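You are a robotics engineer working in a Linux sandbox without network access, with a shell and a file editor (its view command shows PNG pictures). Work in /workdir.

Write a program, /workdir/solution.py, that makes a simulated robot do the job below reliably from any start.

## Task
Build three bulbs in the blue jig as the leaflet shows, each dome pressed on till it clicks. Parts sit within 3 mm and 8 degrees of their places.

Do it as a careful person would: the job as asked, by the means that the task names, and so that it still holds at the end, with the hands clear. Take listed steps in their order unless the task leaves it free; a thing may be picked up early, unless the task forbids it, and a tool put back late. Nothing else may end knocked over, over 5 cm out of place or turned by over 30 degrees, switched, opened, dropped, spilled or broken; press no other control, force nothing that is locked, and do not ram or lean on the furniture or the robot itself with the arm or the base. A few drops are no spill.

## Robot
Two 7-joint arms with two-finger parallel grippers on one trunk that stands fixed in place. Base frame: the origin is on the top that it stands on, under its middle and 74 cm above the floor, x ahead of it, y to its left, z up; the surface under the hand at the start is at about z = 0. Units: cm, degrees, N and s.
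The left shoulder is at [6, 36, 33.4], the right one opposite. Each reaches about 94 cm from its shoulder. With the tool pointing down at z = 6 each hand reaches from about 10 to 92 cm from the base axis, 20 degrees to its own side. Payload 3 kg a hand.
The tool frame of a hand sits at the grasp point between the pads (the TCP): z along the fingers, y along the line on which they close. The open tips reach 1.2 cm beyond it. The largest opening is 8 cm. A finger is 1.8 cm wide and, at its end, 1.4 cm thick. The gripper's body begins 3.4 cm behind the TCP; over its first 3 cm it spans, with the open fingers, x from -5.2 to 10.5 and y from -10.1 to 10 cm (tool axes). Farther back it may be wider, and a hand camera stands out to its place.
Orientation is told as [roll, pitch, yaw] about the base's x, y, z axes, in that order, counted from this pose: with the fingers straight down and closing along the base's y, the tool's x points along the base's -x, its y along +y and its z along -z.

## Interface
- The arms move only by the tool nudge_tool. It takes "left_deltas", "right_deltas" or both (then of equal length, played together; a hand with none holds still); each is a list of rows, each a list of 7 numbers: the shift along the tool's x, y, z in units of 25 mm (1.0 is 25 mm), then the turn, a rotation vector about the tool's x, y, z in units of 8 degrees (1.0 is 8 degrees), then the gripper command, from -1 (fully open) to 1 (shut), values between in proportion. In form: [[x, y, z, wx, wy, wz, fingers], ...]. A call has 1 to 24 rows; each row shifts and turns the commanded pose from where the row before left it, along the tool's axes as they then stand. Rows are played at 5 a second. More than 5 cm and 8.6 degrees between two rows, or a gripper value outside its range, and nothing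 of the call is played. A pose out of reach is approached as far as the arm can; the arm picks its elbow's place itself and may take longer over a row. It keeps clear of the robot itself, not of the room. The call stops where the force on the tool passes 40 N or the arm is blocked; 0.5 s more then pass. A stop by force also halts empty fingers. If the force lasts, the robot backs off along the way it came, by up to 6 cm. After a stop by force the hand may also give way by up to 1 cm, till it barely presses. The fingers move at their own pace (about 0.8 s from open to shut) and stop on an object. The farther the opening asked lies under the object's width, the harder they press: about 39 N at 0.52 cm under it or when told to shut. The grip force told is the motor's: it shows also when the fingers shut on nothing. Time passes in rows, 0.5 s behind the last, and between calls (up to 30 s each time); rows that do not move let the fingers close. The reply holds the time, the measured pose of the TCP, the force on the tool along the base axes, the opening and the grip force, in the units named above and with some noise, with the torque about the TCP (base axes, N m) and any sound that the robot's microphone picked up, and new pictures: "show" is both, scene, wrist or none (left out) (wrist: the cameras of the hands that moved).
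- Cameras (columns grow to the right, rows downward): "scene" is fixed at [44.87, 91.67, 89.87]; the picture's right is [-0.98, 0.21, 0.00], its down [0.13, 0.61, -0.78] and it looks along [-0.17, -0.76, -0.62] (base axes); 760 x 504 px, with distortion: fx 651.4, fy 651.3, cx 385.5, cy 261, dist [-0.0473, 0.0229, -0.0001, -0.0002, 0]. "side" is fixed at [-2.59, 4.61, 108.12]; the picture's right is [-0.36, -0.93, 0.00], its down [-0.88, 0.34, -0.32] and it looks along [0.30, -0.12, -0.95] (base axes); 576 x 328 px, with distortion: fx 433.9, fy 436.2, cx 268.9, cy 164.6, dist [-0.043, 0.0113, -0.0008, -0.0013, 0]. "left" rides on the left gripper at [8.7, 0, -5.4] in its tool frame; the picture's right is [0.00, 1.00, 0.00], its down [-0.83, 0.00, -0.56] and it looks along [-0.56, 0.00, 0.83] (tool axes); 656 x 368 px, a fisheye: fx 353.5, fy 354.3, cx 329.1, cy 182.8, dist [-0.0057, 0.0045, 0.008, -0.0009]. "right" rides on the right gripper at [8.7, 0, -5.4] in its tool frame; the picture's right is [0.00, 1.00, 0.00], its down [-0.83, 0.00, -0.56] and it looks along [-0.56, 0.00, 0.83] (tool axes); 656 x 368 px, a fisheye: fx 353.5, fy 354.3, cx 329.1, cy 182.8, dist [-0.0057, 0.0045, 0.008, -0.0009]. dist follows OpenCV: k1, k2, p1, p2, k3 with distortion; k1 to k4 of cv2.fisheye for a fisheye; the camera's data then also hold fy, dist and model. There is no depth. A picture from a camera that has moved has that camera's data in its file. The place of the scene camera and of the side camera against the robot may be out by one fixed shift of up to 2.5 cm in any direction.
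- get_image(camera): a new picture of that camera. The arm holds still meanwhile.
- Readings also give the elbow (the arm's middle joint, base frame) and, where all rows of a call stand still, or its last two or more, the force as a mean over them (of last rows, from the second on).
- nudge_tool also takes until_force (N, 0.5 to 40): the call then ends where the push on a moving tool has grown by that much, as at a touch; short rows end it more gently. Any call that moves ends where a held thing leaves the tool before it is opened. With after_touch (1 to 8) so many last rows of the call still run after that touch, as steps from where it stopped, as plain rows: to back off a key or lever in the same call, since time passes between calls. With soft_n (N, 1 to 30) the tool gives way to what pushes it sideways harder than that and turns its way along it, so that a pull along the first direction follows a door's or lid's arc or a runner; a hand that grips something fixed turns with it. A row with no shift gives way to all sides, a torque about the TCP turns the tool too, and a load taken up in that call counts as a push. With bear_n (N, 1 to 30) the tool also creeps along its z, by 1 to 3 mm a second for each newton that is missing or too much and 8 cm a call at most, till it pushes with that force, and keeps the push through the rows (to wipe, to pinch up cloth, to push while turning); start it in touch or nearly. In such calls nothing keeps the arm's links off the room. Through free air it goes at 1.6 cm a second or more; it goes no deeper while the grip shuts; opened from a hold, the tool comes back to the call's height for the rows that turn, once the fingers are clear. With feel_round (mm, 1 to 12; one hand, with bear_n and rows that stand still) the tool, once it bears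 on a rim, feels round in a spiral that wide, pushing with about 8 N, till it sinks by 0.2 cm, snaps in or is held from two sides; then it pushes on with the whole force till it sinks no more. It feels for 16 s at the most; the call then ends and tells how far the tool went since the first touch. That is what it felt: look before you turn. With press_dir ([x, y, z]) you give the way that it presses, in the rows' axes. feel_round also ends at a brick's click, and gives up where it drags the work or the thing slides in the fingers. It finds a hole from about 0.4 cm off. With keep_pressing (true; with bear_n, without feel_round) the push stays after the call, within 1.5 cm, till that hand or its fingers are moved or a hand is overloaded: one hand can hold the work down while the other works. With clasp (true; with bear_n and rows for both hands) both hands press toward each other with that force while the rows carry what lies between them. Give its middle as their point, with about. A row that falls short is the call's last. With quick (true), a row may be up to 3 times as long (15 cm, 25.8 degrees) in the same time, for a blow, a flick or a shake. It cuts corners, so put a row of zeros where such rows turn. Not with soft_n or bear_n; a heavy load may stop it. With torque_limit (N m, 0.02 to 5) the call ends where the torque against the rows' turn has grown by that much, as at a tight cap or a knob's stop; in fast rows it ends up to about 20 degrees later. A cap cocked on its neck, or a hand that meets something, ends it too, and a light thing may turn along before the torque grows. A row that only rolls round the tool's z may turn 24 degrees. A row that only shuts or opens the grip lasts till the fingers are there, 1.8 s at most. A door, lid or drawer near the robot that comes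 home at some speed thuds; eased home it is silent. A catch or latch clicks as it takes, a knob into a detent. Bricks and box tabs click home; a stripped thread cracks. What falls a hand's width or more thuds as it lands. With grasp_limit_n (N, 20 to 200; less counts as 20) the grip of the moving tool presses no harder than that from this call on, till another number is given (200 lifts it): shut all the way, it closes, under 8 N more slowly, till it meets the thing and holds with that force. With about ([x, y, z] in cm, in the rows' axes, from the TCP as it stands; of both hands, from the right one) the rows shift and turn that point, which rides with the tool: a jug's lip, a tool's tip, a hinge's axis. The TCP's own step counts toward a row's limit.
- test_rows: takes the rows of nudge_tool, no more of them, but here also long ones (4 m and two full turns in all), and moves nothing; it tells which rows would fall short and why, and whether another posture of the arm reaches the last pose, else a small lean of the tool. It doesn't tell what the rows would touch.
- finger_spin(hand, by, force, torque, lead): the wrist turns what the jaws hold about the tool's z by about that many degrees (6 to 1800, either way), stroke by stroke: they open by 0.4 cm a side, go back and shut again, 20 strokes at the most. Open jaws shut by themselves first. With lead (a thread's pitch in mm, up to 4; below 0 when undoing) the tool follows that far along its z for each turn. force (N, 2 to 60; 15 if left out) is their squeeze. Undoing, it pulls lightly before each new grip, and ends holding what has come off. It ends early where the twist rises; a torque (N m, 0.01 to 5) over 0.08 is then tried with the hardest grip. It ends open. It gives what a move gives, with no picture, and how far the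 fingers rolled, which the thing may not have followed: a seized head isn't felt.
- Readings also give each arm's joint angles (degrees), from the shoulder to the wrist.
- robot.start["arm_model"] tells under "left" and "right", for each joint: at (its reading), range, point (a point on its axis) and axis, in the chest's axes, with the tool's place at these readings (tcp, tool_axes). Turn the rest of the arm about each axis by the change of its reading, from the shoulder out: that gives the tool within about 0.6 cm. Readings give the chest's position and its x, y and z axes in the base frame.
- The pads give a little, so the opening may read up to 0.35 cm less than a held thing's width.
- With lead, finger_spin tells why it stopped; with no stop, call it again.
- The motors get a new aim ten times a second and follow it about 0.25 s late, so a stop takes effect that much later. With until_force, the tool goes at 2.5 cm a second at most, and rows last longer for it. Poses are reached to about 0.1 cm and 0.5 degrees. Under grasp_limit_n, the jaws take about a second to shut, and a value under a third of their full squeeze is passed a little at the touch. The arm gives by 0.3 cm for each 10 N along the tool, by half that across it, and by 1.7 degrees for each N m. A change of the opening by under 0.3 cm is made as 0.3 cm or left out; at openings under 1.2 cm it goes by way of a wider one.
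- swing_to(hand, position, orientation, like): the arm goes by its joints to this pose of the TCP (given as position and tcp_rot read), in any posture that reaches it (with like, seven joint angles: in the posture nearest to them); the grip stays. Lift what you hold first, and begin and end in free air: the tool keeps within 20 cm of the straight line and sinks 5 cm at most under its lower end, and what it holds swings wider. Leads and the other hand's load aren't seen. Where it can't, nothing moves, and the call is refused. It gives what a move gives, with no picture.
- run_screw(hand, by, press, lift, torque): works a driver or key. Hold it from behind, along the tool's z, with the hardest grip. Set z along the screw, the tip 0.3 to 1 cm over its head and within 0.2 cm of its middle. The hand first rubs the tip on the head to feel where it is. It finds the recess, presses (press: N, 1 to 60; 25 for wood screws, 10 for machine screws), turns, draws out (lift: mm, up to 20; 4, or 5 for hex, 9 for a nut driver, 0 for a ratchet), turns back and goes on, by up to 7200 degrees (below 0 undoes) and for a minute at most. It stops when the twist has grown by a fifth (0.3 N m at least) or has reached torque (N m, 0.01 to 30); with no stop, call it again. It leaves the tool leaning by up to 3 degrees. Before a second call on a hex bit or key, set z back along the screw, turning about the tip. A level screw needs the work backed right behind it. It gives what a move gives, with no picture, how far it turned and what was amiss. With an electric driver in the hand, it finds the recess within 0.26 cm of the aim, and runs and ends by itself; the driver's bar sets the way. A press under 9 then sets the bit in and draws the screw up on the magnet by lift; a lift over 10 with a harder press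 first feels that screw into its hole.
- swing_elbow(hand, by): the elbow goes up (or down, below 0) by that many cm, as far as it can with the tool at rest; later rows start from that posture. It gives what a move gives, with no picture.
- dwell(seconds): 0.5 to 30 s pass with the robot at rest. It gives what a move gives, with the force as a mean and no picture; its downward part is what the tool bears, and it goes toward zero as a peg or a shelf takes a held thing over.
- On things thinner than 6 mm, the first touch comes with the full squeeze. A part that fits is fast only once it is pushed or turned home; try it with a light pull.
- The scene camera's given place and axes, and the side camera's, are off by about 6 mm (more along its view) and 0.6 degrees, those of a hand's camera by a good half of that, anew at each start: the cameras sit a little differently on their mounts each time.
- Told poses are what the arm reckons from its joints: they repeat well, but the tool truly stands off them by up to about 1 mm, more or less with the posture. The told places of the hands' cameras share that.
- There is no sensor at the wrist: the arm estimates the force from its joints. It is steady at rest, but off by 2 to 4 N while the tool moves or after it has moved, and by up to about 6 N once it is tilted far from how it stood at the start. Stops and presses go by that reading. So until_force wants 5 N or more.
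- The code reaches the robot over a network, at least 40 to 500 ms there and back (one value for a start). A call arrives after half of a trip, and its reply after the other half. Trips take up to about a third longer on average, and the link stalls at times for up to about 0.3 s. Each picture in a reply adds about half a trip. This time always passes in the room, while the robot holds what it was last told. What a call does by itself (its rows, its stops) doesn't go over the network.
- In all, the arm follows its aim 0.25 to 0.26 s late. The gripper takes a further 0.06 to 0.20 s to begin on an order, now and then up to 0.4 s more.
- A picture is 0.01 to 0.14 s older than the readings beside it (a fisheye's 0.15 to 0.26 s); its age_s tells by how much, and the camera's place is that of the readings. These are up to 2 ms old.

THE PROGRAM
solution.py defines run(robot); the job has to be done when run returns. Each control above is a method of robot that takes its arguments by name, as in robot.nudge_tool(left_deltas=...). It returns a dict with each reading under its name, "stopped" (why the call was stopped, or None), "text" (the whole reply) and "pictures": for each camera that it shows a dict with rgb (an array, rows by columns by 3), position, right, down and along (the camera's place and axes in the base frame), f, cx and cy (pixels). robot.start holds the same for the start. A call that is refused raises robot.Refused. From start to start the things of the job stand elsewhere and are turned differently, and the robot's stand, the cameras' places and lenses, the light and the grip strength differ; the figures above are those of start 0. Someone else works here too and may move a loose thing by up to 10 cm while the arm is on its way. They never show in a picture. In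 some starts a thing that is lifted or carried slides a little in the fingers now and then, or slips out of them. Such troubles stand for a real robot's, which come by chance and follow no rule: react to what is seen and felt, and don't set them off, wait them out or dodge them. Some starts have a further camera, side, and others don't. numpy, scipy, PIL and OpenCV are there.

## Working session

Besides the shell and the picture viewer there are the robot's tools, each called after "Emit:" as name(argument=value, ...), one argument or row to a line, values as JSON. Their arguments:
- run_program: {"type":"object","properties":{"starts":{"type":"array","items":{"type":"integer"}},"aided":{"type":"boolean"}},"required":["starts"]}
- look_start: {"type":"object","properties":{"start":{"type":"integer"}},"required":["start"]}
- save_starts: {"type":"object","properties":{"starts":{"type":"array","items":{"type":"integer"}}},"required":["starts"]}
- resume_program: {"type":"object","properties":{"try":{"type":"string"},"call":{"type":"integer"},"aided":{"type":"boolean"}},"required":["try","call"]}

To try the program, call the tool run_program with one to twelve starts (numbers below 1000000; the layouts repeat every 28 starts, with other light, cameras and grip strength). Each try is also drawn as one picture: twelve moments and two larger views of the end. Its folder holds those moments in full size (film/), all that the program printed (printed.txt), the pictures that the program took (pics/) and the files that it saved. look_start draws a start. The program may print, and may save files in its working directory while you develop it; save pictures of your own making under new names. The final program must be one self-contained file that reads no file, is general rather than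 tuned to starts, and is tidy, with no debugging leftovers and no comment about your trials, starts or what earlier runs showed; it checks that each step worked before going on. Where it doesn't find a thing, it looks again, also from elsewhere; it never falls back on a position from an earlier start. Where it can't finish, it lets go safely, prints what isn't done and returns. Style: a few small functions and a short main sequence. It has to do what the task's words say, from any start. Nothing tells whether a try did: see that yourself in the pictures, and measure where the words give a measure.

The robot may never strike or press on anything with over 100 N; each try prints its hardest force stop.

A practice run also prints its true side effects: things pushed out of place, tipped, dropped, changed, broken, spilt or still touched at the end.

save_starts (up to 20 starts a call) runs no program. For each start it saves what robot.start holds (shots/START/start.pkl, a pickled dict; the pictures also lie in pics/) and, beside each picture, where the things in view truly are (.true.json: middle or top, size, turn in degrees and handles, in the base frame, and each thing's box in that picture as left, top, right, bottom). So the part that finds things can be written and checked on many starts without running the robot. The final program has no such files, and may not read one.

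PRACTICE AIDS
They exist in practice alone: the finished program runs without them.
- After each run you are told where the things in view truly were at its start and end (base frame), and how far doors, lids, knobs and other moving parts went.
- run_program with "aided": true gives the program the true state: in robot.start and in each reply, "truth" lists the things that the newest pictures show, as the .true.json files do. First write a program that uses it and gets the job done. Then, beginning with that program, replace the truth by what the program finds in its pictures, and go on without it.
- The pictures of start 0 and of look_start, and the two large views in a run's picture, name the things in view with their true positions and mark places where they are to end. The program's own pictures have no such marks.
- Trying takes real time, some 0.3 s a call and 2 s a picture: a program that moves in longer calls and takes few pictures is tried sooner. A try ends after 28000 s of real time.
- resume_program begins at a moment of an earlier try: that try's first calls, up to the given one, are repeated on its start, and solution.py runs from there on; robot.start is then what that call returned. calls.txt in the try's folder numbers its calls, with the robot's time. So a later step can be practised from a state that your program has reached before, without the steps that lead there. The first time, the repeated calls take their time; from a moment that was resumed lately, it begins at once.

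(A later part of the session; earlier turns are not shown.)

```bash
cd /workdir && (python3 dev/t_plan.py 57 64 77 135 56 58 61 63 66 67 > /tmp/tp1.txt 2>&1 &) ; (python3 dev/t_plan.py 68 69 71 72 74 76 79 81 82 83 > /tmp/tp2.txt 2>&1 &) ; cat src/10_geom.py src/20_cam.py src/35_solids.py src/40_arm.py
```

```text
from contextlib import suppress
from copy import copy
from itertools import islice

import cv2
import numpy as np
from scipy import ndimage
from scipy.optimize import least_squares
from scipy.sparse.csgraph import dijkstra
from scipy.spatial.transform import Rotation

# ---------------------------------------------------------------- geometry (cm, degrees)

X, Y, Z = np.eye(3)
DOWN = np.diag([-1.0, 1.0, -1.0])


def unit(v):
    return v / np.maximum(np.linalg.norm(v, axis=-1, keepdims=True), 1e-12)


def turn(axis, angle):
    """Rotation matrix (or a stack of them) about a unit axis."""
    return Rotation.from_rotvec(np.multiply.outer(np.radians(angle), axis)).as_matrix()


def pose(position=(0, 0, 0), rotation=None):
    T = np.eye(4)
    T[:3, 3] = position
    if rotation is not None:
        T[:3, :3] = rotation
    return T


def apply(T, points):
    return np.asarray(points) @ T[:3, :3].T + T[:3, 3]


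def inv(T):
    return pose(-T[:3, :3].T @ T[:3, 3], T[:3, :3].T)


def shifted(T, by):
    return pose(by) @ T


def twist(v):
    """The pose given by a shift and a rotation vector in degrees."""
    return pose(v[:3], Rotation.from_rotvec(v[3:], degrees=True).as_matrix())


def rotvec(R):
    return Rotation.from_matrix(R).as_rotvec(degrees=True)


def gap(A, B):
    """Distance and angle between two poses."""
    return np.linalg.norm(A[:3, 3] - B[:3, 3]), np.linalg.norm(rotvec(A[:3, :3].T @ B[:3, :3]))


def between(A, B, share):
    spin = Rotation.from_rotvec(share * rotvec(A[:3, :3].T @ B[:3, :3]), degrees=True)
    return pose(A[:3, 3] + share * (B[:3, 3] - A[:3, 3]), A[:3, :3] @ spin.as_matrix())


def pointing(yaw, lean=0.0):
    """The tool's axes, fingers down and camera behind as seen along yaw, the tips leaning toward the camera."""
    return turn(Z, yaw) @ DOWN @ turn(Y, lean)


def yaw_of(v):
    return np.degrees(np.arctan2(v[1], v[0]))


def tilt_of(T):
    return np.degrees(np.arccos(np.clip(T[2, 2], -1, 1)))


def wrap(angle, period=360):
    return (angle + period / 2) % period - period / 2


def circle(radius, z, n=48):
    a = np.arange(n) * 2 * np.pi / n
    return np.stack([radius * np.cos(a), radius * np.sin(a), np.full(n, z)], 1)


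def grid(*axes):
    return np.stack(np.meshgrid(*axes, indexing='ij'), -1).reshape(-1, len(axes)).astype(float)


# ---------------------------------------------------------------- cameras

class View:
    """A picture with its camera. T is the camera's pose: x right, y down, z along."""

    def __init__(self, picture):
        rgb = np.asarray(picture['rgb'], np.float32) + 1
        some = rgb[::4, ::4].reshape(-1, 3)
        colourful = np.ptp(some, axis=1) / some.mean(1)
        greys = some[colourful < max(0.35, np.percentile(colourful, 20))]
        cast = np.median(greys / greys.mean(1, keepdims=True), 0)
        self.rgb = rgb / cast * (80 / np.percentile(greys.mean(1), 45))     # the top comes out a grey of about 80
        self.grey = self.rgb.mean(2)
        smooth = cv2.GaussianBlur(self.rgb, (0, 0), 0.8)
        r, g, b = np.moveaxis(smooth / (smooth.sum(2, keepdims=True) + 40), 2, 0)
        self.blue, self.green = b - 0.7 * r - 0.3 * g, g - np.maximum(r, b)
        self.yellow, self.red = np.minimum(r, g) - b, r - np.maximum(g, b)
        self.hidden = np.zeros(self.grey.shape, np.uint8)
        self.f = np.array([picture['f'], picture.get('fy', picture['f'])], float)
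        self.c = np.array([picture['cx'], picture['cy']], float)
        self.k = np.array(picture.get('dist', np.zeros(5)), float)
        self.fisheye = picture.get('model') == 'fisheye'
        axes = np.array([picture['right'], picture['down'], picture['along']], float).T
        self.told = pose(picture['position'], Rotation.from_matrix(axes).as_matrix())
        self.T = self.told

    @property
    def eye(self):
        return self.T[:3, 3]

    def bend(self, theta):
        """Distance from the picture's centre, in focal lengths, of a ray at this angle."""
        k = self.k
        if self.fisheye:
            t = theta ** 2
            return theta * (1 + t * (k[0] + t * (k[1] + t * (k[2] + t * k[3]))))
        r = np.tan(np.minimum(theta, 1.1))
        return r * (1 + r ** 2 * (k[0] + r ** 2 * k[1]))

    def project(self, points):
        p = (np.asarray(points) - self.T[:3, 3]) @ self.T[:3, :3]
        r = np.maximum(np.hypot(p[..., 0], p[..., 1]), 1e-9)
        theta = np.minimum(np.arctan2(r, p[..., 2]), 1.6)
        return p[..., :2] * (self.bend(theta) / r)[..., None] * self.f + self.c

    def rays(self, pixels):
        d = (np.asarray(pixels, float) - self.c) / self.f
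        r = np.maximum(np.linalg.norm(d, axis=-1), 1e-9)
        angles = np.linspace(0, 1.4 if self.fisheye else 1.1, 600)
        theta = np.interp(r, self.bend(angles), angles)
        local = np.concatenate([d * (np.sin(theta) / r)[..., None], np.cos(theta)[..., None]], -1)
        return local @ self.T[:3, :3].T

    def on_level(self, pixels, z):
        """Where the rays through these pixels meet the level plane at height z."""
        d = self.rays(pixels)
        return self.T[:3, 3] + d * ((z - self.T[2, 3]) / np.minimum(d[..., 2], -1e-3))[..., None]

    def hide(self, points):
        """Marks the part of the picture that a thing with these corners covers."""
        pixels = np.clip(self.project(points), -500, 1500).round().astype(np.int32)
        cv2.fillConvexPoly(self.hidden, cv2.convexHull(pixels), 1)

    def hide_balls(self, balls):
        offsets = balls[:, :3] - self.eye
        for ball, offset in zip(balls, offsets):
            if offset @ self.T[:3, 2] > ball[3]:
                across = unit(np.cross(offset, self.T[:3, 0]))
                self.hide(ball[:3] + circle(ball[3], 0, 12) @ [across, np.cross(unit(offset), across), Z])

    def scale(self, point):
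        """Pixels for each cm at the point."""
        return self.f[0] / np.linalg.norm(point - self.eye)

    def patch(self, image, point, size, fineness):
        """A square of the picture round the point, size cm wide, and what takes points to its pixels."""
        zoom, middle, n = fineness / self.scale(point), self.project(point), int(size * fineness)
        if zoom < 0.8:
            image = cv2.GaussianBlur(image, (0, 0), 0.4 / zoom)
        pixels = middle + (grid(range(n), range(n))[:, ::-1].reshape(n, n, 2) - n // 2) / zoom
        return sample(image, pixels), pixels, lambda points: (self.project(points) - middle) * zoom + n // 2

    def shows(self, pixels):
        x, y = np.moveaxis(np.round(pixels).astype(int), -1, 0)
        rows, columns = self.hidden.shape
        inside = (x > 1) & (x < columns - 2) & (y > 1) & (y < rows - 2)
        return inside & (self.hidden[y * inside, x * inside] == 0)


def sample(image, pixels):
    """The picture's values at (sub)pixels of any shape."""
    flat = np.asarray(pixels, np.float32).reshape(-1, 2)
    rows = np.resize(flat, (-(-len(flat) // 1024), 1024, 2))
    out = cv2.remap(image, rows, None, cv2.INTER_LINEAR, borderMode=cv2.BORDER_REPLICATE)
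    return out.reshape((-1,) + image.shape[2:])[:len(flat)].reshape(pixels.shape[:-1] + image.shape[2:])


# ---------------------------------------------------------------- solids and clearance

def box(T, x, y, z):
    """A box in the frame T, from its spans along the axes."""
    spans = np.array([x, y, z], float)
    return inv(T @ pose(spans.mean(1))), (spans[:, 1] - spans[:, 0]) / 2


def drum(T, radius, z):
    """A cylinder round the z axis of the frame T."""
    return inv(T @ pose([0, 0, np.mean(z)])), np.array([radius, (z[1] - z[0]) / 2])


def clearance(balls, solids, cap=8.0):
    """How far each set of balls (..., n, 4: centre and radius) keeps from the solids, up to cap."""
    least = np.full(balls.shape[:-1], cap)
    centres = balls[..., :3].reshape(-1, 3)
    low, high = centres.min(0), centres.max(0)
    for to_solid, half in solids:
        middle = inv(to_solid)[:3, 3]
        if np.linalg.norm(middle - np.clip(middle, low, high)) > np.linalg.norm(half) + cap + 7:
            continue
        p = np.abs(apply(to_solid, balls[..., :3]))
        if len(half) == 2:
            p = np.stack([np.hypot(p[..., 0], p[..., 1]), p[..., 2]], -1)
        p -= half
        depth = np.linalg.norm(np.maximum(p, 0), axis=-1) + np.minimum(p.max(-1), 0)
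        least = np.minimum(least, depth - balls[..., 3])
    return least.min(-1)


def balls_of(points, radius):
    return np.hstack([points, np.full((len(points), 1), radius)])


def carried(T, balls):
    """Balls moved by a pose or by each of a stack of poses."""
    centres = np.einsum('...ij,nj->...ni', T[..., :3, :3], balls[:, :3]) + T[..., None, :3, 3]
    return np.concatenate([centres, np.broadcast_to(balls[:, 3:], centres.shape[:-1] + (1,))], -1)


PALM = np.vstack([
    balls_of(grid([-1.3, 1.3], np.linspace(-9.5, 9.5, 11), [-4.1]), 0.75),
    balls_of(grid([0], np.linspace(-8.2, 8.2, 7), [-5.8, -8.6]), 2.25),
    balls_of(grid([-4.65], [-1.05, 1.05], [-4.85, -7.2]), 0.75),
    balls_of(grid([9.3], [-0.6, 0.6], [-5.4]), 0.85),
    balls_of(grid([10], [-0.6, 0.6], [-6.4]), 0.7),
    [[-3.8, 0, -6, 1.55], [8.9, 0, -6.3, 1.8], [6, 0, -8, 1.5], [0, 0, -10.5, 3.3], [0, 0, -14, 4.6]],
    balls_of(grid([0], [-6.5, 6.5], [-13]), 2.6)])


def finger_balls(opening):
    pad = balls_of(grid([-0.55, 0.55], opening / 2 + np.array([0.35, 1.05]), [0.85, -0.2]), 0.4)
    root = balls_of(grid([0], [opening / 2 + 1.4], [-1.4, -2.6]), 1.2)
    return np.vstack([pad, root, pad * [1, -1, 1, 1], root * [1, -1, 1, 1]])


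def hand_balls(opening):
    return np.vstack([PALM, finger_balls(opening)])


def lowest(balls):
    return (balls[..., 2] - balls[..., 3]).min(-1)


# Balls round the links of the stretched arm: link, place from the shoulder, radius.
LINK_BALLS = np.array([
    [0, 0, 0, -15, 6], [0, 0, 0, -8, 6.3], [0, 0, 0, 0, 6.3], [0, 0, 7, 0, 6], [0, 0, -7, 0, 6],
    [1, 0, 0, 8, 6.5], [1, 0, 0, 15, 6], [2, 0, 0, 21, 6], [2, 3, 0, 27, 6],
    [2, 8.25, 5.5, 31.6, 5.8], [2, 8.25, -5.5, 31.6, 5.8], [3, 4, 0, 37, 6], [3, 0, 0, 42, 5.7],
    [4, 0, 0, 48, 5.5], [4, 0, 0, 55, 6], [4, 0, 5, 62, 5.7], [4, 0, -5, 62, 5.7],
    [4, 0, 6, 70, 5.3], [4, 0, -6, 70, 5.3], [4, 0, 0, 70, 5.3],
    [5, -8.8, 0, 68, 4.8], [5, -8.8, 0, 73, 4.8]], float)


def apart(balls, others):
    """The least gap between each set of balls (n, a, 4) and the others (n or 1, b, 4)."""
    offsets = balls[:, :, None, :3] - others[:, None, :, :3]
    return (np.sqrt((offsets ** 2).sum(-1)) - balls[:, :, None, 3] - others[:, None, :, 3]).min((1, 2))


def level(height):
    return box(pose(), (-30, 120), (-200, 200), (-20, height))


WALL = box(pose(), (74, 120), (-200, 200), (0, 150))
MAST = [drum(pose(), 5.3, (0, 6)), box(pose(), (-12, 8.1), (-3.4, 3.4), (5, 11)),
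        box(pose([0, 0, 10], turn(Y, -10)), (-7, 1), (-2.5, 2.5), (0, 110))]
# ---------------------------------------------------------------- moving an arm

LOOSE_HEIGHT = 7.4      # no loose part stands higher
TRAVEL_MARGIN = 1.5
PARKED = np.array([-80, -10, 0, 105, 0, 65, 0.0])       # folded away, high and to the arm's own side


class Stuck(Exception):
    """A step can't be done as it was planned."""


class Impasse(Exception):
    """The job can't go on."""


class Refusal(Stuck):
    """The robot has refused a call, and nothing has moved."""


def hide_fingers(view, tool, opening):
    for section in ([(-0.25, 1.4), (1.6, 1.4), (-0.25, -1.0), (1.9, -0.5)],
                    [(0, -0.5), (1.8, -0.3), (2.9, -2.0), (2.9, -3.4), (0.6, -3.4)]):
        corners = np.array([(x, opening / 2 + y, z) for y, z in section for x in (-1.15, 1.15)])
        for side in (1, -1):
            view.hide(apply(tool, corners * [1, side, 1]))


class Arm:
    def __init__(self, robot, reading, name):
        self.robot, self.reading, self.name = robot, reading, name
        self.chain = Chain(reading['arm_model'][name], self.told('chest position'))
        self.base = self.chain.shoulder * [1, 1, 0]
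        self.side = np.sign(self.base[1])
        self.keep_out = [drum(pose(self.base * [1, side, 1] - back * X), 10.45, (-5, height))   # for the hands
                         for side in (1, -1) for back, height in ((0, 18), (2.5, 14))]
        self.camera = inv(self.tool) @ View(reading['pictures'][name]).told
        self.mount = np.eye(4)              # how the camera really sits against its told place
        self.calibrated = False
        self.sent, self.opening = self.tool, 8.0        # what was last commanded
        self.held = None                    # the part between the fingers, its pose in the tool's frame
        self.other = None
        self.sounds = []
        self.trail = []                     # postures that the arm has come by
        self.failed = []                    # postures that it didn't get to
        self.refused = []                   # pairs of postures between which it wouldn't swing

    def told(self, key):
        return np.array(self.reading[key], float)

    @property
    def tool(self):
        angles = self.told(self.name + '_tcp_rot')
        return pose(self.told(self.name + '_position'), Rotation.from_euler('xyz', angles, True).as_matrix() @ DOWN)

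    @property
    def joints(self):
        return self.told(self.name + '_joint angles')

    @property
    def width(self):
        return float(self.reading[self.name + '_width'])

    @property
    def holds(self):
        return self.held is not None and self.width > 0.5

    def heard(self, sound):
        return any(sound in heard for heard in self.sounds)

    def call(self, control, **arguments):
        try:
            reply = getattr(self.robot, control)(**arguments)
        except self.robot.Refused as refusal:
            raise Refusal(f'{control} was refused: {refusal}') from None
        self.reading.update(reply)
        self.sounds += [str(reply['heard'])] if reply.get('heard') else []
        return reply

    def nudge(self, steps, **options):
        grip = float(np.clip(1 - self.opening / 4, -1, 1))
        rows = [[float(v) for v in np.r_[step[:3] / 2.5, step[3:] / 8]] + [grip] for step in steps]
        return self.call('nudge_tool', **{self.name + '_deltas': rows}, **options)

    def move(self, T, stride=1.5, within=0.25, **options):
        """Goes to T in a straight line. With until_force, it tells whether it has touched something."""
        distance, angle = gap(self.sent, T)
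        n = int(np.clip(np.ceil(max(distance / stride, angle / 5)), 1, 24))
        way = [between(self.sent, T, i / n) for i in range(n + 1)]
        steps = [inv(a) @ b for a, b in zip(way, way[1:])]
        reply = self.nudge([np.r_[step[:3, 3], rotvec(step[:3, :3])] for step in steps], **options)
        touched = bool(reply['stopped']) and 'until_force' in options
        short = reply['stopped'] or any('out of reach' in key for key in reply) or gap(self.tool, T)[0] > 1.2
        self.sent = self.tool if short else T
        if self.held and not self.holds:
            raise Stuck(f'the {self.held.kind.name} has slipped out of the fingers')
        if not touched and (reply['stopped'] or gap(self.sent, T)[0] > within):
            raise Stuck(f"the {self.name} hand didn't get to its place")
        return touched

    def grip(self, opening, force=25):
        self.opening = opening
        if self.nudge([np.zeros(6)], grasp_limit_n=force)['stopped']:
            self.sent = self.tool

    def look(self):
        self.call('dwell', seconds=0.5)
        view = View(self.call('get_image', camera=self.name)['pictures'][self.name])
        view.T = view.told @ self.mount
        return view

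    def hide_robot(self, view):
        hide_fingers(view, self.tool, self.width)
        view.hide_balls(np.vstack([self.chain.balls(self.joints)[0, :15], self.other.balls(self.other.joints)]))
        for base in (self.base, self.other.base):
            view.hide(base + np.vstack([circle(7, 0), circle(5.5, 14), grid([-14, -2], [-9.5, 9.5], [0, 2])]))
        view.hide(np.vstack([circle(5, 0), circle(5, 5)]))
        view.hide(grid([-12, 7.6], [-3, 3], [8, 11]))

    @property
    def load(self):
        return carried(self.held.T, self.held.kind.balls) if self.held else np.zeros((0, 4))

    def balls(self, q):
        hand = carried(self.chain.tool(q)[0], PALM[PALM[:, 3] > 1])
        return np.vstack([self.chain.balls(q)[0], hand, balls_of(self.chain.tool(q)[:, :3, 3], 5)])

    def leeway(self, q, hand, solids, other):
        """The room that each posture has to spare against the robot, and with its links against the solids."""
        links = self.chain.balls(q)
        fore = np.concatenate([links[:, LINK_BALLS[:, 0] >= 4], carried(self.chain.tool(q), hand)], 1)
        bulky = fore[:, fore[0, :, 3] > 1]
        return np.min([clearance(links[:, 7:], solids) - 2, lowest(links[:, 7:]) - 1, clearance(fore, self.keep_out),
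                       apart(bulky, links[:, LINK_BALLS[:, 0] <= 1]) - 3,
                       apart(np.concatenate([links[:, 5:13], bulky], 1), self.other.balls(other)[None]) - 4.5], 0)

    def posture(self, poses, hand, solids):
        """The easiest posture at the first of the poses from which the tool can pass through all, and its cost."""
        q = self.chain.postures(poses[-1], 6)
        cost = np.abs(q[:, [2, 4]]).sum(1) / 150 + np.abs(q - self.joints).max(1) / 200
        for failed in self.failed:
            cost += 6 * (np.abs(q - failed).max(1) < 30)
        order = np.argsort(cost + np.maximum(14 - self.chain.slack(q), 0) / 4)
        for batch in filter(len, (order[:6], order[6:60:2])):
            at, slack, leeway = q[batch], 99.0, 99.0
            for T in poses[::-1]:
                at, there = self.chain.follow(at, T)
                slack = np.minimum(slack, self.chain.slack(at) * there)
                leeway = np.minimum(leeway, self.leeway(at, hand, solids, PARKED))
            total = cost[batch] + np.maximum(14 - slack, 0) / 4 + np.maximum(2 - leeway, 0)
            total[(slack < 2.5) | (leeway < 0)] = np.inf
            if np.isfinite(total.min()):
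                return at[total.argmin()], total.min()
        return None, np.inf

    def room(self, q, solids, ends, extra):
        """The room to spare in each posture on the way.

        Away from the ends, the hand keeps above all loose parts and up to extra farther from all things."""
        tools, hand = self.chain.tool(q), hand_balls(self.width)
        balls = carried(tools, np.vstack([hand, self.load]))
        away = np.linalg.norm(tools[:, None, :2, 3] - ends[:, :2], axis=2).min(1) - 7
        gaps = np.minimum(clearance(balls, solids), lowest(balls) - LOOSE_HEIGHT * (away > 0))
        return np.minimum(gaps - TRAVEL_MARGIN - np.clip(away / 6, 0, extra),
                          self.leeway(q, hand, solids, self.other.joints) + 0.7)

    def can_swing(self, a, b, *setting):
        """Whether the tool keeps near enough to the straight line from a to b, and the way is clear.

        The way may be as tight as its ends; from a very tight end, it has to lead straight into the free."""
        q = np.linspace(a, b, int(np.abs(b - a).max() / 1.5) + 3)
        way = self.chain.tool(q)[:, :3, 3]
        chord = np.linspace(way[0], way[-1], 30)
        if (np.linalg.norm(way[:, None] - chord, axis=2).min(1).max() > 16
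                or way[:, 2].min() < min(way[0, 2], way[-1, 2]) - 3.5):
            return False
        room = self.room(q, *setting)
        gained = np.minimum(np.maximum.accumulate(room), np.maximum.accumulate(room[::-1])[::-1])
        return (room + 0.1 > np.maximum(min(room[0], room[-1], 0), np.minimum(gained, -0.8))).all()

    def waypoints(self, ends, scattered):
        """The two end postures, and others by way of which the arm might get from one to the other."""
        tools = self.chain.tool(ends)
        raised = [self.chain.follow(ends, pose(shift) @ tools, lever, 6)[0] for shift, lever in (
            (4 * Z, 25), (9 * Z, 25), (9 * Z, 2), (17 * Z, 10), (30 * Z, 5), ([10, 0, 10], 10), ([-10, 0, 10], 10),
            ([8, 20 * self.side, 14], 5), ([5, -20 * self.side, 14], 5))]
        hubs = [[q1, -25, 0, 125, 0, 80, q7] for q1 in range(-90, 91, 45) for q7 in (-100, 20)]
        middles = ends.mean(0) + grid([0], [-25, 0], [0], [-25, -50], [0], [0, 30], [0])
        shares = np.clip(np.linspace(-0.5, 1.5, scattered), 0, 1)[:, None]
        anywhere = ends[0] + shares * (ends[1] - ends[0]) + np.random.default_rng(0).normal(0, 22, (scattered, 7))
        return np.vstack([ends, np.clip(np.vstack([*raised, hubs, middles, anywhere, *self.trail[-10:]]),
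                                        self.chain.low + 2, self.chain.high - 2)])

    def route(self, goal, solids):
        """Postures that lead to the goal by clear swings."""
        for scattered, extra in ((0, 3), (100, 3), (200, 0)):
            nodes = self.waypoints(np.array([self.joints, goal]), scattered)
            setting = solids, self.chain.tool(nodes[:2])[:, :3, 3], extra
            nodes = np.vstack([nodes[:2], nodes[2:][self.room(nodes[2:], *setting) > -0.1]])
            places = self.chain.tool(nodes)[:, :3, 3]
            cost = 1 + np.abs(nodes[:, None] - nodes).max(2) / 90 + np.linalg.norm(places[:, None] - places, axis=2) / 25
            for a, b in self.refused:
                cost[np.outer(np.abs(nodes - a).max(1) < 10, np.abs(nodes - b).max(1) < 10)] = 0
            cost, clear = np.minimum(cost, cost.T), set()
            for _ in range(300):
                before = dijkstra(cost, indices=1, return_predecessors=True)[1]
                path = [0]
                while path[-1] not in (1, -9999):
                    path.append(before[path[-1]])
                if path[-1] != 1:
                    break
                for i, j in set(zip(path, path[1:])) - clear:
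                    if not self.can_swing(nodes[i], nodes[j], *setting):
                        cost[i, j] = cost[j, i] = 0
                        break
                    clear.add((i, j))
                else:
                    return nodes[path[1:]]
        self.failed.append(goal)
        raise Stuck('there is no clear way')

    def swing(self, q, T, depth=0):
        """A swing that is refused is made in two halves, as the robot won't turn its wrist over at once with a load."""
        angles = Rotation.from_matrix(T[:3, :3] @ DOWN).as_euler('xyz', True)
        start = self.joints
        try:
            reply = self.call('swing_to', hand=self.name, position=T[:3, 3].tolist(), orientation=angles.tolist(),
                              like=q.tolist())
        except Refusal:
            middle = (q + start) / 2
            if depth > 4 or np.abs(q - middle).max() < 6:
                raise
            self.swing(middle, self.chain.tool(middle)[0], depth + 1)
            return self.swing(q, T, depth + 1)
        self.trail.append(start)
        arrived = not reply['stopped'] and gap(self.tool, T)[0] < 0.5
        self.sent = T if arrived else self.tool
        if not arrived or self.held and not self.holds:
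            raise Stuck(f"the {self.name} arm was stopped on its way")

    def travel(self, q, solids, T=None):
        """Swings to the posture q, which has the tool at T.

        Where a swing is refused or ends in another posture than planned, it finds a new way from there."""
        for _ in range(8):
            *way, _ = self.route(q, solids)
            try:
                for posture in way:
                    self.swing(posture, self.chain.tool(posture)[0])
                    if np.abs(self.joints - posture).max() > 7:
                        break
                else:
                    posture = q
                    return self.swing(q, self.chain.tool(q)[0] if T is None else T)
            except Refusal:
                if np.abs(self.joints - q).max() < 15:
                    break
            self.refused.append((self.joints, posture))
        self.failed.append(q)
        raise Stuck(f'the {self.name} arm finds no way')

    @property
    def parked(self):
        return bool(np.abs(self.joints - PARKED).max() < 10)

    def park(self, solids):
        if not self.parked:
            self.travel(PARKED, solids)

    def viewpoint(self, point, distance, solids, dislike):
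        """The handiest posture and tool pose from which the camera looks at the point, and their cost."""
        outward = yaw_of(point - self.base)
        level_lean = np.degrees(np.arcsin(-self.camera[0, 2]))
        options = []
        for swivel, tilt, bearing in grid(range(-150, 181, 30), [0, 12, 24, 34], range(0, 360, 60)):
            if tilt or not bearing:
                R = turn(turn(Z, outward + swivel + bearing) @ Y, tilt) @ pointing(outward + swivel, level_lean)
                options.append((dislike(swivel, tilt, R), pose(point - R @ apply(self.camera, distance * Z), R)))
        best, hand = (8.0, None, None), hand_balls(self.width)
        for extra, T in sorted(options, key=lambda option: option[0]):
            if extra > best[0] - 0.7:
                break
            if clearance(carried(T, hand), solids + [level(LOOSE_HEIGHT)]) > TRAVEL_MARGIN + 0.3:
                q, cost = self.posture([T], hand, solids)
                if cost + extra < best[0] and self.sees(q, T, point):
                    best = cost + extra, q, T
        return best

    def sees(self, q, T, point):
        """Whether no part of the robot stands in the line of sight."""
        sight = balls_of(np.linspace(apply(T, self.camera[:3, 3]), point, 12)[1:], 1.0)[None]
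        others = np.vstack([self.chain.balls(q)[0, :13], self.other.balls(PARKED)])
        bases = [drum(pose(arm.base), 6.5, (0, 15)) for arm in (self, self.other)]
        return min(apart(sight, others[None])[0], clearance(sight, bases + MAST)[0]) > 0
```

```bash
cd /workdir && cat src/65_bench.py src/70_plan.py
```

```text
# ---------------------------------------------------------------- what is known of the bench

REACH_ALONG = 58        # the job's things lie within this distance to either side of the jig
ROOMY, TIGHT, GRAZING = 0.35, 0.05, -0.4        # gaps between a hand at work and the outlines of the things round it
CELLS = grid(MAP_X, MAP_Y, [1.5]).reshape(len(MAP_X), len(MAP_Y), 3)


def bare(view):
    return ramp(np.abs(view.grey - 80), 45, 25) * ramp(np.abs(view.blue), 0.08, 0.04)


def guess_jig(views):
    blue = mosaic(views, lambda view: ramp(view.blue, 0.07, 0.14), JIG_TOP)
    return find_oblong(blue, mosaic(views, bare, 0.5), (12.45, 2.97), range(-180, 0, 5))


class Bench:
    def __init__(self):
        self.jig = self.tray = None
        self.fixed = [level(13), box(pose(), (43, 80), (-200, 200), (0, 27.5))]     # till more has been seen
        self.screens = []           # corners of things that hide the top
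        self.parts = []             # the loose ones
        self.bulbs = [[], [], []]   # the parts that sit in each socket
        self.unchecked = None       # the plan by which a part was put in that has still to be checked
        self.seen = np.zeros(CELLS.shape[:2], bool)
        self.margin = ROOMY

    def but(self, **changes):
        other = copy(self)
        vars(other).update(changes)
        return other

    def set_jig(self, T):
        if self.jig is None:
            self.jig = T
            self.fixed = [level(LOOSE_HEIGHT), self.fixed[1], *self.surroundings()]
        self.jig = pose(T[:3, 3] * [1, 1, 0], turn(Z, yaw_of(T[:3, 0])))

    def surroundings(self):
        """Room for whatever stands beyond the job's own stretch of the bench."""
        spans = self.jig[1, 3] + np.array([(-200, -REACH_ALONG - 6), (REACH_ALONG + 6, 200)])
        return [box(pose(), x, y, (0, height)) for y in spans for x, height in (((15, 48), 13), ((48, 80), 27.5))]

    def find_fixtures(self, views):
        near = np.abs(CELLS[..., 1] - self.jig[1, 3]) < REACH_ALONG - 15
        self.fixed = [*self.surroundings(), box(self.jig, (-12.5, 12.5), (-3, 3), (0, JIG_TOP))]
        self.fixed += [drum(self.jig @ pose(x * X), 0.5, (0, 0.55)) for x in (-13.55, 13.55)]
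        self.fixed += [drum(self.jig @ pose(i * PITCH * X), 1.8, (0, 3.1)) for i in (-1, 0, 1)]

        white = mosaic(views, whiteness, 0.3)
        foot, score = find_oblong(white, 1 - white, (21, 1.2), np.arange(-120, -60, 1.5), near, open_back=True)
        if score > 0.6:
            board = foot @ pose(-1.2 * Y, turn(X, -36))
            self.fixed += [box(board, (-21.7, 21.7), (-0.5, 9), (0, 33.2)), box(foot, (-21.7, 21.7), (6, 21), (0, 10))]
            self.screens.append(np.vstack([apply(board, grid([-22, 22], [-0.3], [0, 33])),
                                           apply(foot, grid([-22, 22], [21], [0]))]))
        else:
            self.fixed.append(box(pose(), (48, 80), (-200, 200), (0, 27.5)))

        dark = mosaic(views, lambda view: ramp(view.grey, 95, 45) * ramp(np.abs(view.blue), 0.08, 0.04), 0.6)
        tray, score = find_oblong(dark, (1 - dark) * mosaic(views, bare, 0.6), TRAY_HALF, range(-180, 0, 3), near)
        if score > 0.12:
            self.tray = tray = fit_tray(views, tray)
            self.fixed.append(box(tray, *np.outer(TRAY_HALF + 0.1, [-1, 1]), (0, TRAY_TOP)))
            for x in (-7.7, 0, 7.7):
                self.fixed += [drum(tray @ pose([x, -4, 0]), 1.9, (0, 2.5)),
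                               box(tray, (x - 1.2, x + 1.2), (3.8, 5.6), (0, 1.6))]

        red = mosaic(views, lambda view: ramp(view.red, 0.15, 0.25), 3) > 0.5
        labels, count = ndimage.label(ndimage.binary_opening(red & (np.abs(CELLS[..., 0] - 25) < 25), iterations=3))
        for i in range(count):
            centre, size, angle = cv2.minAreaRect(CELLS[labels == i + 1, :2].astype(np.float32))
            self.fixed.append(box(pose([*centre, 0], turn(Z, angle)), *np.outer(np.add(size, 1.5), [-0.5, 0.5]), (0, 3.1)))

    def on_tray(self, point):
        return self.tray is not None and (np.abs(apply(inv(self.tray), point)[:2]) < TRAY_HALF).all()

    def floor(self, point):
        if (np.abs(apply(inv(self.jig), point)[:2]) < [12.45, 2.97]).all():
            return JIG_TOP
        return TRAY_TOP * self.on_tray(point)

    def within(self, points):
        return (np.abs(points[..., 0] - 26) < 31) & (np.abs(points[..., 1] - self.jig[1, 3]) < REACH_ALONG)

    def solids(self, without=()):
        parts = [part for part in sum(self.bulbs, self.parts) if part not in without]
        return [WALL, *MAST, *self.fixed, *(solid for part in parts for solid in part.solids)]

    def seat(self, kind, socket):
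        """Where a part belongs. The driver's board is toward the robot, and all else goes by the body."""
        if self.bulbs[socket]:
            return self.bulbs[socket][0].T @ pose((kind.seat - BODY.seat) * Z)
        return self.jig @ pose([(socket - 1) * PITCH, 0, kind.seat])

    def open_sockets(self, kind):
        return [i for i, bulb in enumerate(self.bulbs) if len(bulb) == KINDS.index(kind)]

    def loose(self, kind):
        return [part for part in self.parts if part.kind is kind]

    def missing(self, kind):
        return sum(len(bulb) <= KINDS.index(kind) for bulb in self.bulbs) - len(self.loose(kind))

    def notice(self, view):
        """Brings the list of loose parts up to date with a picture."""
        for corners in self.screens + [part.hull for bulb in self.bulbs for part in bulb]:
            view.hide(corners)
        rows, columns = view.grey.shape
        ground = view.on_level(grid(range(rows), range(columns))[:, ::-1].reshape(rows, columns, 2), 2.0)
        allowed = self.within(ground) & (view.hidden == 0) & (unit(view.eye - ground)[..., 2] > 0.64)
        found = find_white_parts(view, allowed, self.floor) + find_drivers(view, allowed, self.floor)
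        found = [part for part in found if view.shows(view.project(part.hull)).mean() > 0.75]
        for part in found:
            view.hide(part.hull)

        def plain(points):
            round_them = view.shows(view.project(points[..., None, :] + circle(2.5, 0, 8))).all(-1)
            return round_them & (unit(view.eye - points)[..., 2] > 0.75)

        self.seen |= plain(CELLS) & (np.linalg.norm(view.eye - CELLS, axis=-1) < 52)
        for old in list(self.parts):
            room = 1.5 if old.kind is DRIVER else 3.5
            new = min((p for p in found if (p.kind is DRIVER) == (old.kind is DRIVER)),
                      key=lambda p: np.linalg.norm(p.middle - old.middle), default=None)
            if new and np.linalg.norm(new.middle - old.middle) < room:
                found.remove(new)
                if new.distance < max(old.distance, 30):
                    old.update(new)
            elif plain(old.middle) and np.linalg.norm(old.middle - view.eye) < max(old.distance, 35):
                self.parts.remove(old)
        self.parts += found
# ---------------------------------------------------------------- planning how a part is carried

class Grasp:
    """A way to hold a part: the tool's pose in the part's frame."""

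    def __init__(self, kind, tool, play, width=None):
        self.kind, self.tool = kind, tool
        self.width = width or (kind.width if kind is not DRIVER else np.abs(tool[:2, 1]) @ [1.6, 0.9])
        self.opening = min(self.width + play, 8.0)
        self.load = carried(inv(tool), kind.balls)


class Plan:
    """An arm, a part and a grasp, the part's goal (in a socket or on the top) and the postures above both ends."""

    def __init__(self, cost, arm, part, grasp, goal, socket, pick, place):
        self.cost, self.arm, self.part, self.grasp = cost, arm, part, grasp
        self.goal, self.socket, self.pick, self.place = goal, socket, pick, place
        self.over = above_goal(goal @ grasp.tool, part.kind, goal, grasp.load)


def grasps(bench, part, step, leans, play=2.1):
    """The grasps whose fingers close level and point downward."""
    for angle, lean in grid(range(0, 360, step), leans):
        R, grip = pointing(angle, lean), part.kind.grip - abs(lean) / 60 * (part.kind is DRIVER)
        tcp = -0.6 * (part.kind.width < 2) * R[:, 2] * [1, 1, 0] + (grip + np.abs(R[2]) @ [0.9, 0, 1.2]) * Z
        T = part.T @ pose(tcp, R)
        if abs(T[2, 1]) < 0.2 and T[2, 2] < -0.45:
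            short = bench.floor(part.middle) + 0.2 - lowest(carried(T, finger_balls(0)))
            yield Grasp(part.kind, inv(part.T) @ shifted(T, max(short, 0) * Z), play)


def cap_grasps(bench, body, play):
    """The grasps that take a lying body by its cap."""
    for angle, lean in grid([0, 180], [0, 20, -20]):
        T = pose(apply(body.T, 1.6 * Z), pointing(yaw_of(body.T[:3, 2]) + angle, lean))
        yield Grasp(BODY, inv(body.T) @ above(T, (finger_balls(0), bench.floor(body.middle) + 0.2)), play, 2.4)


def fitting_grasps(bench, part):
    step, leans = (180, [0]) if part.kind is DRIVER else (15, [0, 18, -18])
    return list(grasps(bench, part, step, leans)) if part.upright else []


def shifting_grasps(bench, part):
    step, leans = 15, [0, 18, -18, 25, -25, 32, -32, 40, -40, 45, 50, 55, 60]
    if not part.upright:
        step, leans = 90, [25, 33, 40, 50, 60, -25, -33, -40, tilt_of(part.T), -tilt_of(part.T)]
    plays = (2.1,) if bench.margin == ROOMY else (2.1, 0.9)
    found = [grasp for play in plays for grasp in grasps(bench, part, step, leans, play)]
    if part.kind is BODY and not part.upright:
        found += cap_grasps(bench, part, plays[-1] + 0.5)
    return found


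def above(T, *needs):
    """T raised till each of the sets of balls, given in the tool's frame, is over its height."""
    return shifted(T, max(height - lowest(carried(T, balls)) for balls, height in needs) * Z)


def above_part(T):
    return above(T, (hand_balls(8), LOOSE_HEIGHT + TRAVEL_MARGIN))


def above_goal(T, kind, goal, load):
    under = goal[2, 3] + (0 if goal[2, 3] < 1 else 4.0 if kind is DRIVER else 1.9 if kind is BODY else 1.1)
    return above(T, (hand_balls(8), max(goal[2, 3] + kind.height + 1.0, LOOSE_HEIGHT)), (load, under + 1.7))


def room_on_way(T, top, hand, solids, load=np.zeros((0, 4))):
    """The least gap to the solids on the way straight up from T to top."""
    way = np.array([between(T, top, share) for share in np.linspace(0, 1, 5)])
    over_top = lowest(carried(T, hand[:len(PALM)])) - 0.1
    return min(clearance(carried(way, np.vstack([hand, load])), solids, 2.0).min(),
               over_top if over_top > TIGHT else -np.inf)


def visit(arm, T, top, hand, solids, margin, load=np.zeros((0, 4))):
    """The posture at top from which the tool can go straight down to T, and its cost."""
    room = room_on_way(T, top, hand, solids, load)
    if room < margin or clearance(carried(T, hand), arm.keep_out) < 0:
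        return None, np.inf
    q, cost = arm.posture([top, T], hand, solids)
    return q, cost + 1.5 * max(1.5 - room, 0) + (180 - tilt_of(T)) / 24


def pick_posture(arm, bench, part, grasp):
    T = part.T @ grasp.tool
    return visit(arm, T, above_part(T), hand_balls(grasp.opening), bench.solids([part]), bench.margin)


def place_posture(arm, bench, part, grasp, goal, socket):
    T = goal @ grasp.tool
    solids = bench.solids([part] + ([] if socket is None else bench.bulbs[socket]))
    load = grasp.load[carried(T, grasp.load)[:, 2] > (0 if socket is None else 5.5)]
    top, hand = above_goal(T, part.kind, goal, grasp.load), hand_balls(min(grasp.width + 1.4, 8))
    return visit(arm, T, top, hand, solids, max(bench.margin, TIGHT), load)


def unhandiness(arm, T):
    """A quick guess at what the arm's posture costs with the tool at T."""
    out = T[:3, 3] - arm.base
    return (abs(wrap(yaw_of(-T[:3, 0]) - yaw_of(out))) / 120 + abs(np.hypot(*out[:2]) - 52) / 25
            + (180 - tilt_of(T)) / 24)


def risk(arm, part, grasp):
    """The cost of taking a driver askew or a body by its cap, and of a grasp like one that has failed."""
    missed = sum(other is arm and gap(T, part.T @ grasp.tool)[1] < 20 for other, T in part.missed)
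    askew = (part.kind is DRIVER) * (abs(grasp.tool[0, 1]) + 3 * abs(grasp.tool[0, 1] * grasp.tool[1, 1]))
    return askew + 3 * (grasp.width < part.kind.width / 2) + (4 * missed if missed < 2 else np.inf)


def best_plan(bench, part, options, enough=4, later=lambda goal: 0):
    """The cheapest of the first few options (arm, grasp, goal, socket, extra cost) that can be carried out."""
    def guess(option):
        arm, grasp, goal, _, extra = option
        return extra + unhandiness(arm, part.T @ grasp.tool) + unhandiness(arm, goal @ grasp.tool)

    picks, places, plans = {}, {}, []
    for arm, grasp, goal, socket, extra in sorted((option for option in options if option[-1] < np.inf), key=guess):
        if (arm, grasp) not in picks:
            picks[arm, grasp] = pick_posture(arm, bench, part, grasp)
        pick, pick_cost = picks[arm, grasp]
        if pick is None:
            continue
        key = arm, tuple((goal @ grasp.tool).round(2).flat)
        if key not in places:
            places[key] = place_posture(arm, bench, part, grasp, goal, socket)
        place, place_cost = places[key]
        if place is not None and later(goal) < np.inf:
            cost = pick_cost + place_cost + extra + later(goal) + np.abs(pick - place)[2:6].max() / 100
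            plans.append(Plan(cost, arm, part, grasp, goal, socket, pick, place))
            if sum(max(3 / max(plan.cost, 3), 0.15) for plan in plans) >= enough:
                break
    return min(plans, key=lambda plan: plan.cost, default=None)


def plan_fitting(arms, bench, part, sockets, enough=4):
    """A plan that takes the part straight to one of the sockets."""
    turns = [0] if part.kind is DRIVER else [0, 180] if part.kind is BODY else range(0, 360, 30)
    goals = [(bench.seat(part.kind, socket) @ pose(rotation=turn(Z, angle)), socket) for socket in sockets for angle in turns]
    holds = [(arm, grasp, risk(arm, part, grasp))
             for arm in arms if arm.calibrated for grasp in fitting_grasps(bench, part)]
    return best_plan(bench, part, [(arm, grasp, *goal, cost) for arm, grasp, cost in holds for goal in goals], enough)


def free_spots(arms, bench, part, count=10):
    """Places on the bare top with room round them, each with its cost."""
    spots = grid(np.arange(12, 47, 2), bench.jig[1, 3] + np.arange(-50, 51, 2), [0])
    solids = bench.solids([part]) + [drum(pose(arm.base), 14, (0, 20)) for arm in arms]
    solids.append(box(bench.jig, (-14, 14), (-5, 5), (0, 11)))
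    room = clearance(np.stack([balls_of(spots + z * Z, 0) for z in (1, 6)], 1), solids, 10.0)
    off_reach = np.min([np.abs(np.linalg.norm(spots - arm.base, axis=1) - 52) for arm in arms], 0)
    cost = (10 - room) / 2 + off_reach / 20 + np.linalg.norm(spots - part.middle, axis=1) / 40
    cost[room < 4.5] = np.inf
    for _ in range(count):
        best = cost.argmin()
        if np.isfinite(cost[best]):
            yield spots[best], cost[best]
        cost[np.linalg.norm(spots - spots[best], axis=1) < 7] = np.inf


def plan_shifting(arms, bench, part, rest=np.eye(4), enough=4):
    """A plan that sets the part down, upright or at rest as given, on a free spot from which it can go on."""
    holds = []
    for arm in arms:
        ranked = sorted(((arm, grasp, risk(arm, part, grasp)) for grasp in shifting_grasps(bench, part)),
                        key=lambda hold: hold[2] + unhandiness(arm, part.T @ hold[1].tool))
        holds += islice((hold for hold in ranked if pick_posture(arm, bench, part, hold[1])[0] is not None), 10)
    without, costs = bench.but(margin=ROOMY, parts=[other for other in bench.parts if other is not part]), {}

    def later(goal):
        there = Part(part.kind, goal)
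        key = tuple((goal[:3, 3] if there.upright and part.kind is not DRIVER else goal).round(1).flat)
        if key not in costs:
            plan = (plan_fitting_later(arms, without, there) if there.upright
                    else plan_shifting(arms, without, there, enough=0))
            costs[key] = plan.cost if plan else np.inf
        return costs[key]

    goals = [(stood(rest, part.kind, spot, angle, 0), cost)
             for spot, cost in free_spots(arms, bench, part) for angle in range(0, 360, 30)]
    return best_plan(bench, part, [(arm, grasp, goal, None, cost + more) for arm, grasp, cost in holds
                                   for goal, more in goals], enough, later)


def plan_freeing(arms, bench, part):
    """A plan that stands the part on a free spot, or else lays it where there is room to stand it up."""
    plan = plan_shifting(arms, bench, part)
    if plan or part.upright:
        return plan
    return plan_shifting(arms, bench, part, shifted(part.T, -bench.floor(part.middle) * Z), 1)


def plan_fitting_later(arms, bench, part):
    """How the part could be fitted when its turn comes, with the bodies standing in the jig."""
    stage = KINDS.index(part.kind)
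    later = bench.but(parts=[other for other in bench.parts if KINDS.index(other.kind) > stage],
                      bulbs=[bulb or [Part(BODY, bench.seat(BODY, i))] for i, bulb in enumerate(bench.bulbs)])
    return plan_fitting(arms, later, part, [i for i, bulb in enumerate(bench.bulbs) if len(bulb) <= stage], 0)


def plans_for(arms, bench, kind):
    """What might be done next to get a part of this kind into the jig, the most fitting first."""
    sockets, benches = bench.open_sockets(kind), [bench.but(margin=margin) for margin in (ROOMY, TIGHT, GRAZING)]
    others = [part for part in bench.parts if part.kind is not kind]
    for part in others if kind is BODY else []:      # what the bodies would box in is taken away beforehand
        near = (np.abs(apply(inv(bench.jig), part.middle)[:2]) < [PITCH + 18, 18]).all()
        if near and not plan_fitting_later(arms, bench, part):
            yield from (plan_freeing(arms, b, part) for b in benches)
    parts = sorted(bench.loose(kind), key=lambda part: np.linalg.norm(part.middle - bench.jig[:3, 3]))
    yield from (plan_fitting(arms, bench, part, sockets) for part in parts)
    wanted = np.array([part.middle for part in parts] + [bench.seat(BODY, i)[:3, 3] for i in sockets])
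    away = {part: np.linalg.norm(wanted - part.middle, axis=1).min() for part in others if not part.moved}
    in_the_way = [part for part in sorted(away, key=away.get) if away[part] < 14]
    yield from (plan_freeing(arms, b, part) for b in benches for part in parts + in_the_way)


def choose_plan(arms, bench, kind):
    return next(filter(None, plans_for(arms, bench, kind)), None)
```

```bash
cd /workdir && cat src/75_look.py src/78_close.py
```

```text
# ---------------------------------------------------------------- looking round

def go(arm, bench, q, T):
    arm.other.park(bench.solids())
    arm.travel(q, bench.solids(), T)


def from_above(swivel, tilt, R):
    return abs(swivel) / 120 + tilt / 12


def look_at(arms, bench, point, distance, dislike=from_above):
    """A picture of the point by the arm that can take it best, or None."""
    point = np.array(point, float)
    options = [(*arm.viewpoint(point, distance, bench.solids(), dislike), arm) for arm in arms]
    for _, q, T, arm in sorted(options, key=lambda option: option[0] + option[3].parked):
        if q is not None:
            try:
                go(arm, bench, q, T)
            except Stuck:
                continue
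            view = arm.look()
            arm.hide_robot(view)
            return view
    return None


def find_jig(arms, bench):
    """Looks along the bench for a blue oblong, and makes sure of it from right above."""
    views = []
    for y, distance in ((-20, 55), (10, 50), (-45, 50), (-20, 42), (40, 50), (-70, 50)):
        views += filter(None, [look_at(arms, bench, [30, y, 0], distance)])
        jig, score = guess_jig(views)
        view = score > 0.3 and look_at(arms, bench, jig[:3, 3], 42)
        if view:
            views.append(view)
            jig, match = fit_jig(view, guess_jig([view])[0], [1, 1, 0.5, 0.5, 0.5, 3], (10, 6, 4, 3, 2))
            if match > 0.7:
                return bench.set_jig(jig)
    raise Stuck('the jig was not found')


def calibrate(arm, bench, swivels):
    """Learns from pictures of the jig how the hand's camera sits, and where the jig is."""
    views = []
    for wanted, distance in zip(swivels, (20, 27, 20)):
        def dislike(swivel, tilt, R):
            return abs(swivel - wanted) / 30 + np.degrees(np.arccos(-R[2, 2])) / 15

        tries = (look_at([arm], bench, apply(bench.jig, 2 * Z), distance + more, dislike) for more in (0, 8, 20))
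        views += islice(filter(None, tries), 1)
    views = [view for view in views if view.shows(view.project(apply(bench.jig, grid([-9, 9], [0], [2])))).any()]
    if views:
        mount, jig, match = fit_mount(views, bench.jig)
        if match > 0.6:
            arm.mount, arm.calibrated = mount, True
            bench.set_jig(jig)


def survey(arms, bench):
    """Finds the jig, the things round it and the parts."""
    find_jig(arms, bench)
    for swivels in ((-90, 0, 90), (-45, 20, 60)):
        for arm in sorted(arms, key=lambda arm: -abs(bench.jig[1, 3] - arm.base[1])):
            if not arm.calibrated:
                calibrate(arm, bench, swivels)
    points = [(x, bench.jig[1, 3] + y, 0) for x, y in ((18, -36), (40, -36), (40, 0), (18, 0), (18, 40), (40, 40))]
    views = list(filter(None, (look_at(arms, bench, point, 42) for point in points)))
    bench.find_fixtures(views)
    for view in views:
        bench.notice(view)
    search(arms, bench, KINDS, bench.jig[:3, 3], 36)


def search(arms, bench, kinds, near, distance, dislike=from_above):
    """Looks at what has not been seen, the nearest first, till no part of these kinds is missing."""
    robot = [*MAST[:1], *(drum(pose(arm.base), 9, (0, 9)) for arm in arms)]
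    wanted = bench.within(CELLS) & (clearance(balls_of(CELLS.reshape(-1, 3), 0)[:, None], robot + bench.fixed)
                                    > 0).reshape(CELLS.shape[:2])
    remote = np.linalg.norm(CELLS - near, axis=-1)
    for _ in range(14):
        wanted &= ~bench.seen
        need = cv2.GaussianBlur(wanted.astype(np.float32), (0, 0), 7) * wanted
        if need.max() < 0.1 or all(bench.missing(kind) <= 0 for kind in kinds):
            return
        point = CELLS.reshape(-1, 3)[((need > 0.1) * (need + 0.3) / (remote + 15)).argmax()]
        wanted &= np.linalg.norm(CELLS - point, axis=-1) > 7
        view = look_at(arms, bench, point, distance, dislike)
        if view:
            bench.notice(view)


def search_anew(arms, bench, kind, near):
    """Goes over the whole bench for a part that is missing, and then once more from the side."""
    for distance, slant in ((36, 0), (30, 24)):
        if bench.missing(kind) > 0:
            bench.seen[:] = False
            search(arms, bench, [kind], near, distance, lambda swivel, tilt, R: abs(swivel) / 120 + abs(tilt - slant) / 12)


def inspect(arms, bench, part):
    """Takes a close look at a loose part, and forgets it if it isn't there."""
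    def dislike(swivel, tilt, R):
        return abs(swivel) / 120 + (abs(tilt - 24) / 10 if part.kind is DRIVER else tilt / 12 + 3 * (tilt > 20))

    for distance in (16, 21, 26, 33, 42)[part.kind is not BODY or not part.upright:]:
        view = look_at(arms, bench, part.middle, distance, dislike)
        if view is None:
            continue
        part.distance = np.inf
        bench.notice(view)
        if part not in bench.parts:
            raise Stuck(f'the {part.kind.name} is gone')
        part.inspected = np.isfinite(part.distance)
        if part.inspected and part.kind is BODY and part.upright:
            angle = pocket_turn(view, part.T)
            part.T, part.inspected = part.T @ pose(rotation=turn(Z, angle or 0)), angle is not None
        if part.inspected:
            return
    bench.parts.remove(part)
    raise Stuck(f"the {part.kind.name} can't be made out")
# ---------------------------------------------------------------- measuring at close range

def hide_nearer(view, bench, point, but=()):
    for part in sum(bench.bulbs, bench.parts):
        if part not in but and np.linalg.norm(part.middle - view.eye) < np.linalg.norm(point - view.eye):
            view.hide(part.hull)


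def refit(view, bench, part):
    """Looks for the part where it was last seen. Whether it is there, as far as the picture can tell."""
    hide_nearer(view, bench, part.middle, [part])
    if view.shows(view.project(part.hull)).mean() < 0.6:
        return True
    if part.kind is DRIVER:
        new = fit_driver(view, part.T, (-4, 0, 4))
    else:
        new = fit_white_part(view, part.kind, part.T)
    if new is None or new.match < (0.8 if part.kind is DRIVER else 0.55):
        return False
    part.T = new.T
    return True


def fit_held_white_part(view, tool, held, width):
    """A dome gives a little in the grip, and any part may have slid down."""
    def shape(eye):
        edges = held.kind.edges(eye)
        x, y, _ = apply(T, edges[:, 0]).T
        return edges[(x > 0) | (np.abs(y) < width / 2 + 0.1)]

    squash = min((width + 0.15) / DOME.width, 1) if held.kind is DOME else 1
    to_camera = inv(view.T) @ tool @ np.diag([1, squash, 1, 1])
    spread, best = [0.3, 0.1, 0.3, 1, 0.01 if held.kind is DOME else 5, 0.01], (held.T, 0)
    for slide in np.arange(0, 1.7 if held.kind is BODY else 1, 0.4):
        T = shifted(held.T, -slide * tool[2, :3])
        x, match, _ = fit_edges([(view, view.grey, shape)], lambda x: [to_camera @ twist(x) @ T], spread, (14, 9, 5, 3, 2))
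        if match > best[1] + 0.05:
            best = twist(x) @ T, match
    return best


def fit_held_driver(view, tool, held):
    """The picture can't tell how far off the driver is; on the line of sight, the likeliest place is taken."""
    pinch = pose([0, 0, 0.9])
    fits = []
    for angle in range(-24, 25, 3):
        match, T, pixel = match_driver(view, [tool @ pinch @ pose(rotation=turn(Y, angle)) @ inv(pinch) @ held.T], 0.8, 22)
        fits.append((match - 0.01 * (angle != 0) - 0.001 * abs(angle), T, pixel))
    match, T, pixel = max(fits, key=lambda fit: fit[0])
    if T is None:
        return held.T, 0
    T, eye, sight = inv(tool) @ T, apply(inv(tool), view.eye), view.rays(pixel) @ tool[:3, :3]
    middle, weights = apply(T, DRIVER.middle), sight / np.array([0.13, 0.13, 0.07]) ** 2
    return shifted(T, eye + sight * ((middle - eye) @ weights) / (sight @ weights) - middle), match


def measure_held(arm, view):
    """Finds how the part really sits between the fingers."""
    if not arm.holds:
        raise Stuck(f'the {arm.held.kind.name} has slipped out of the fingers')
    if arm.held.kind is DRIVER:
        T, match = fit_held_driver(view, arm.tool, arm.held)
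    else:
        T, match = fit_held_white_part(view, arm.tool, arm.held, arm.width)
    arm.held.match = match
    if match > (0.75 if arm.held.kind is DRIVER else 0.45):
        arm.held.T = T


def measure_seat(view, bench, socket, kind):
    """How far the socket, or the rim of the body in it, is from where it was thought to be."""
    bulb = bench.bulbs[socket]
    hide_nearer(view, bench, bench.seat(BODY, socket)[:3, 3], bulb)
    if bulb:
        old, point = bulb[0].T, BODY.height * Z
        new, match, _ = fit_pose(view, body_edges, old, [0.3, 0.3, 0.3, 0.5, 0.5, 0.01], (9, 5, 3, 2), pivot=BODY.height)
    else:
        old, point = bench.jig, [(socket - 1) * PITCH, 0, 3.1]
        new, match = fit_jig(view, old, [0.3, 0.3, 0.15, 0.3, 0.3, 1], (9, 5, 3, 2))
    expected, seen = apply(old, point), apply(new, point)
    if kind is DRIVER:      # like the driver itself, the rim is placed by its known height
        seen = view.on_level(view.project(seen), expected[2])
    return (seen - expected) * (match > 0.4)
```

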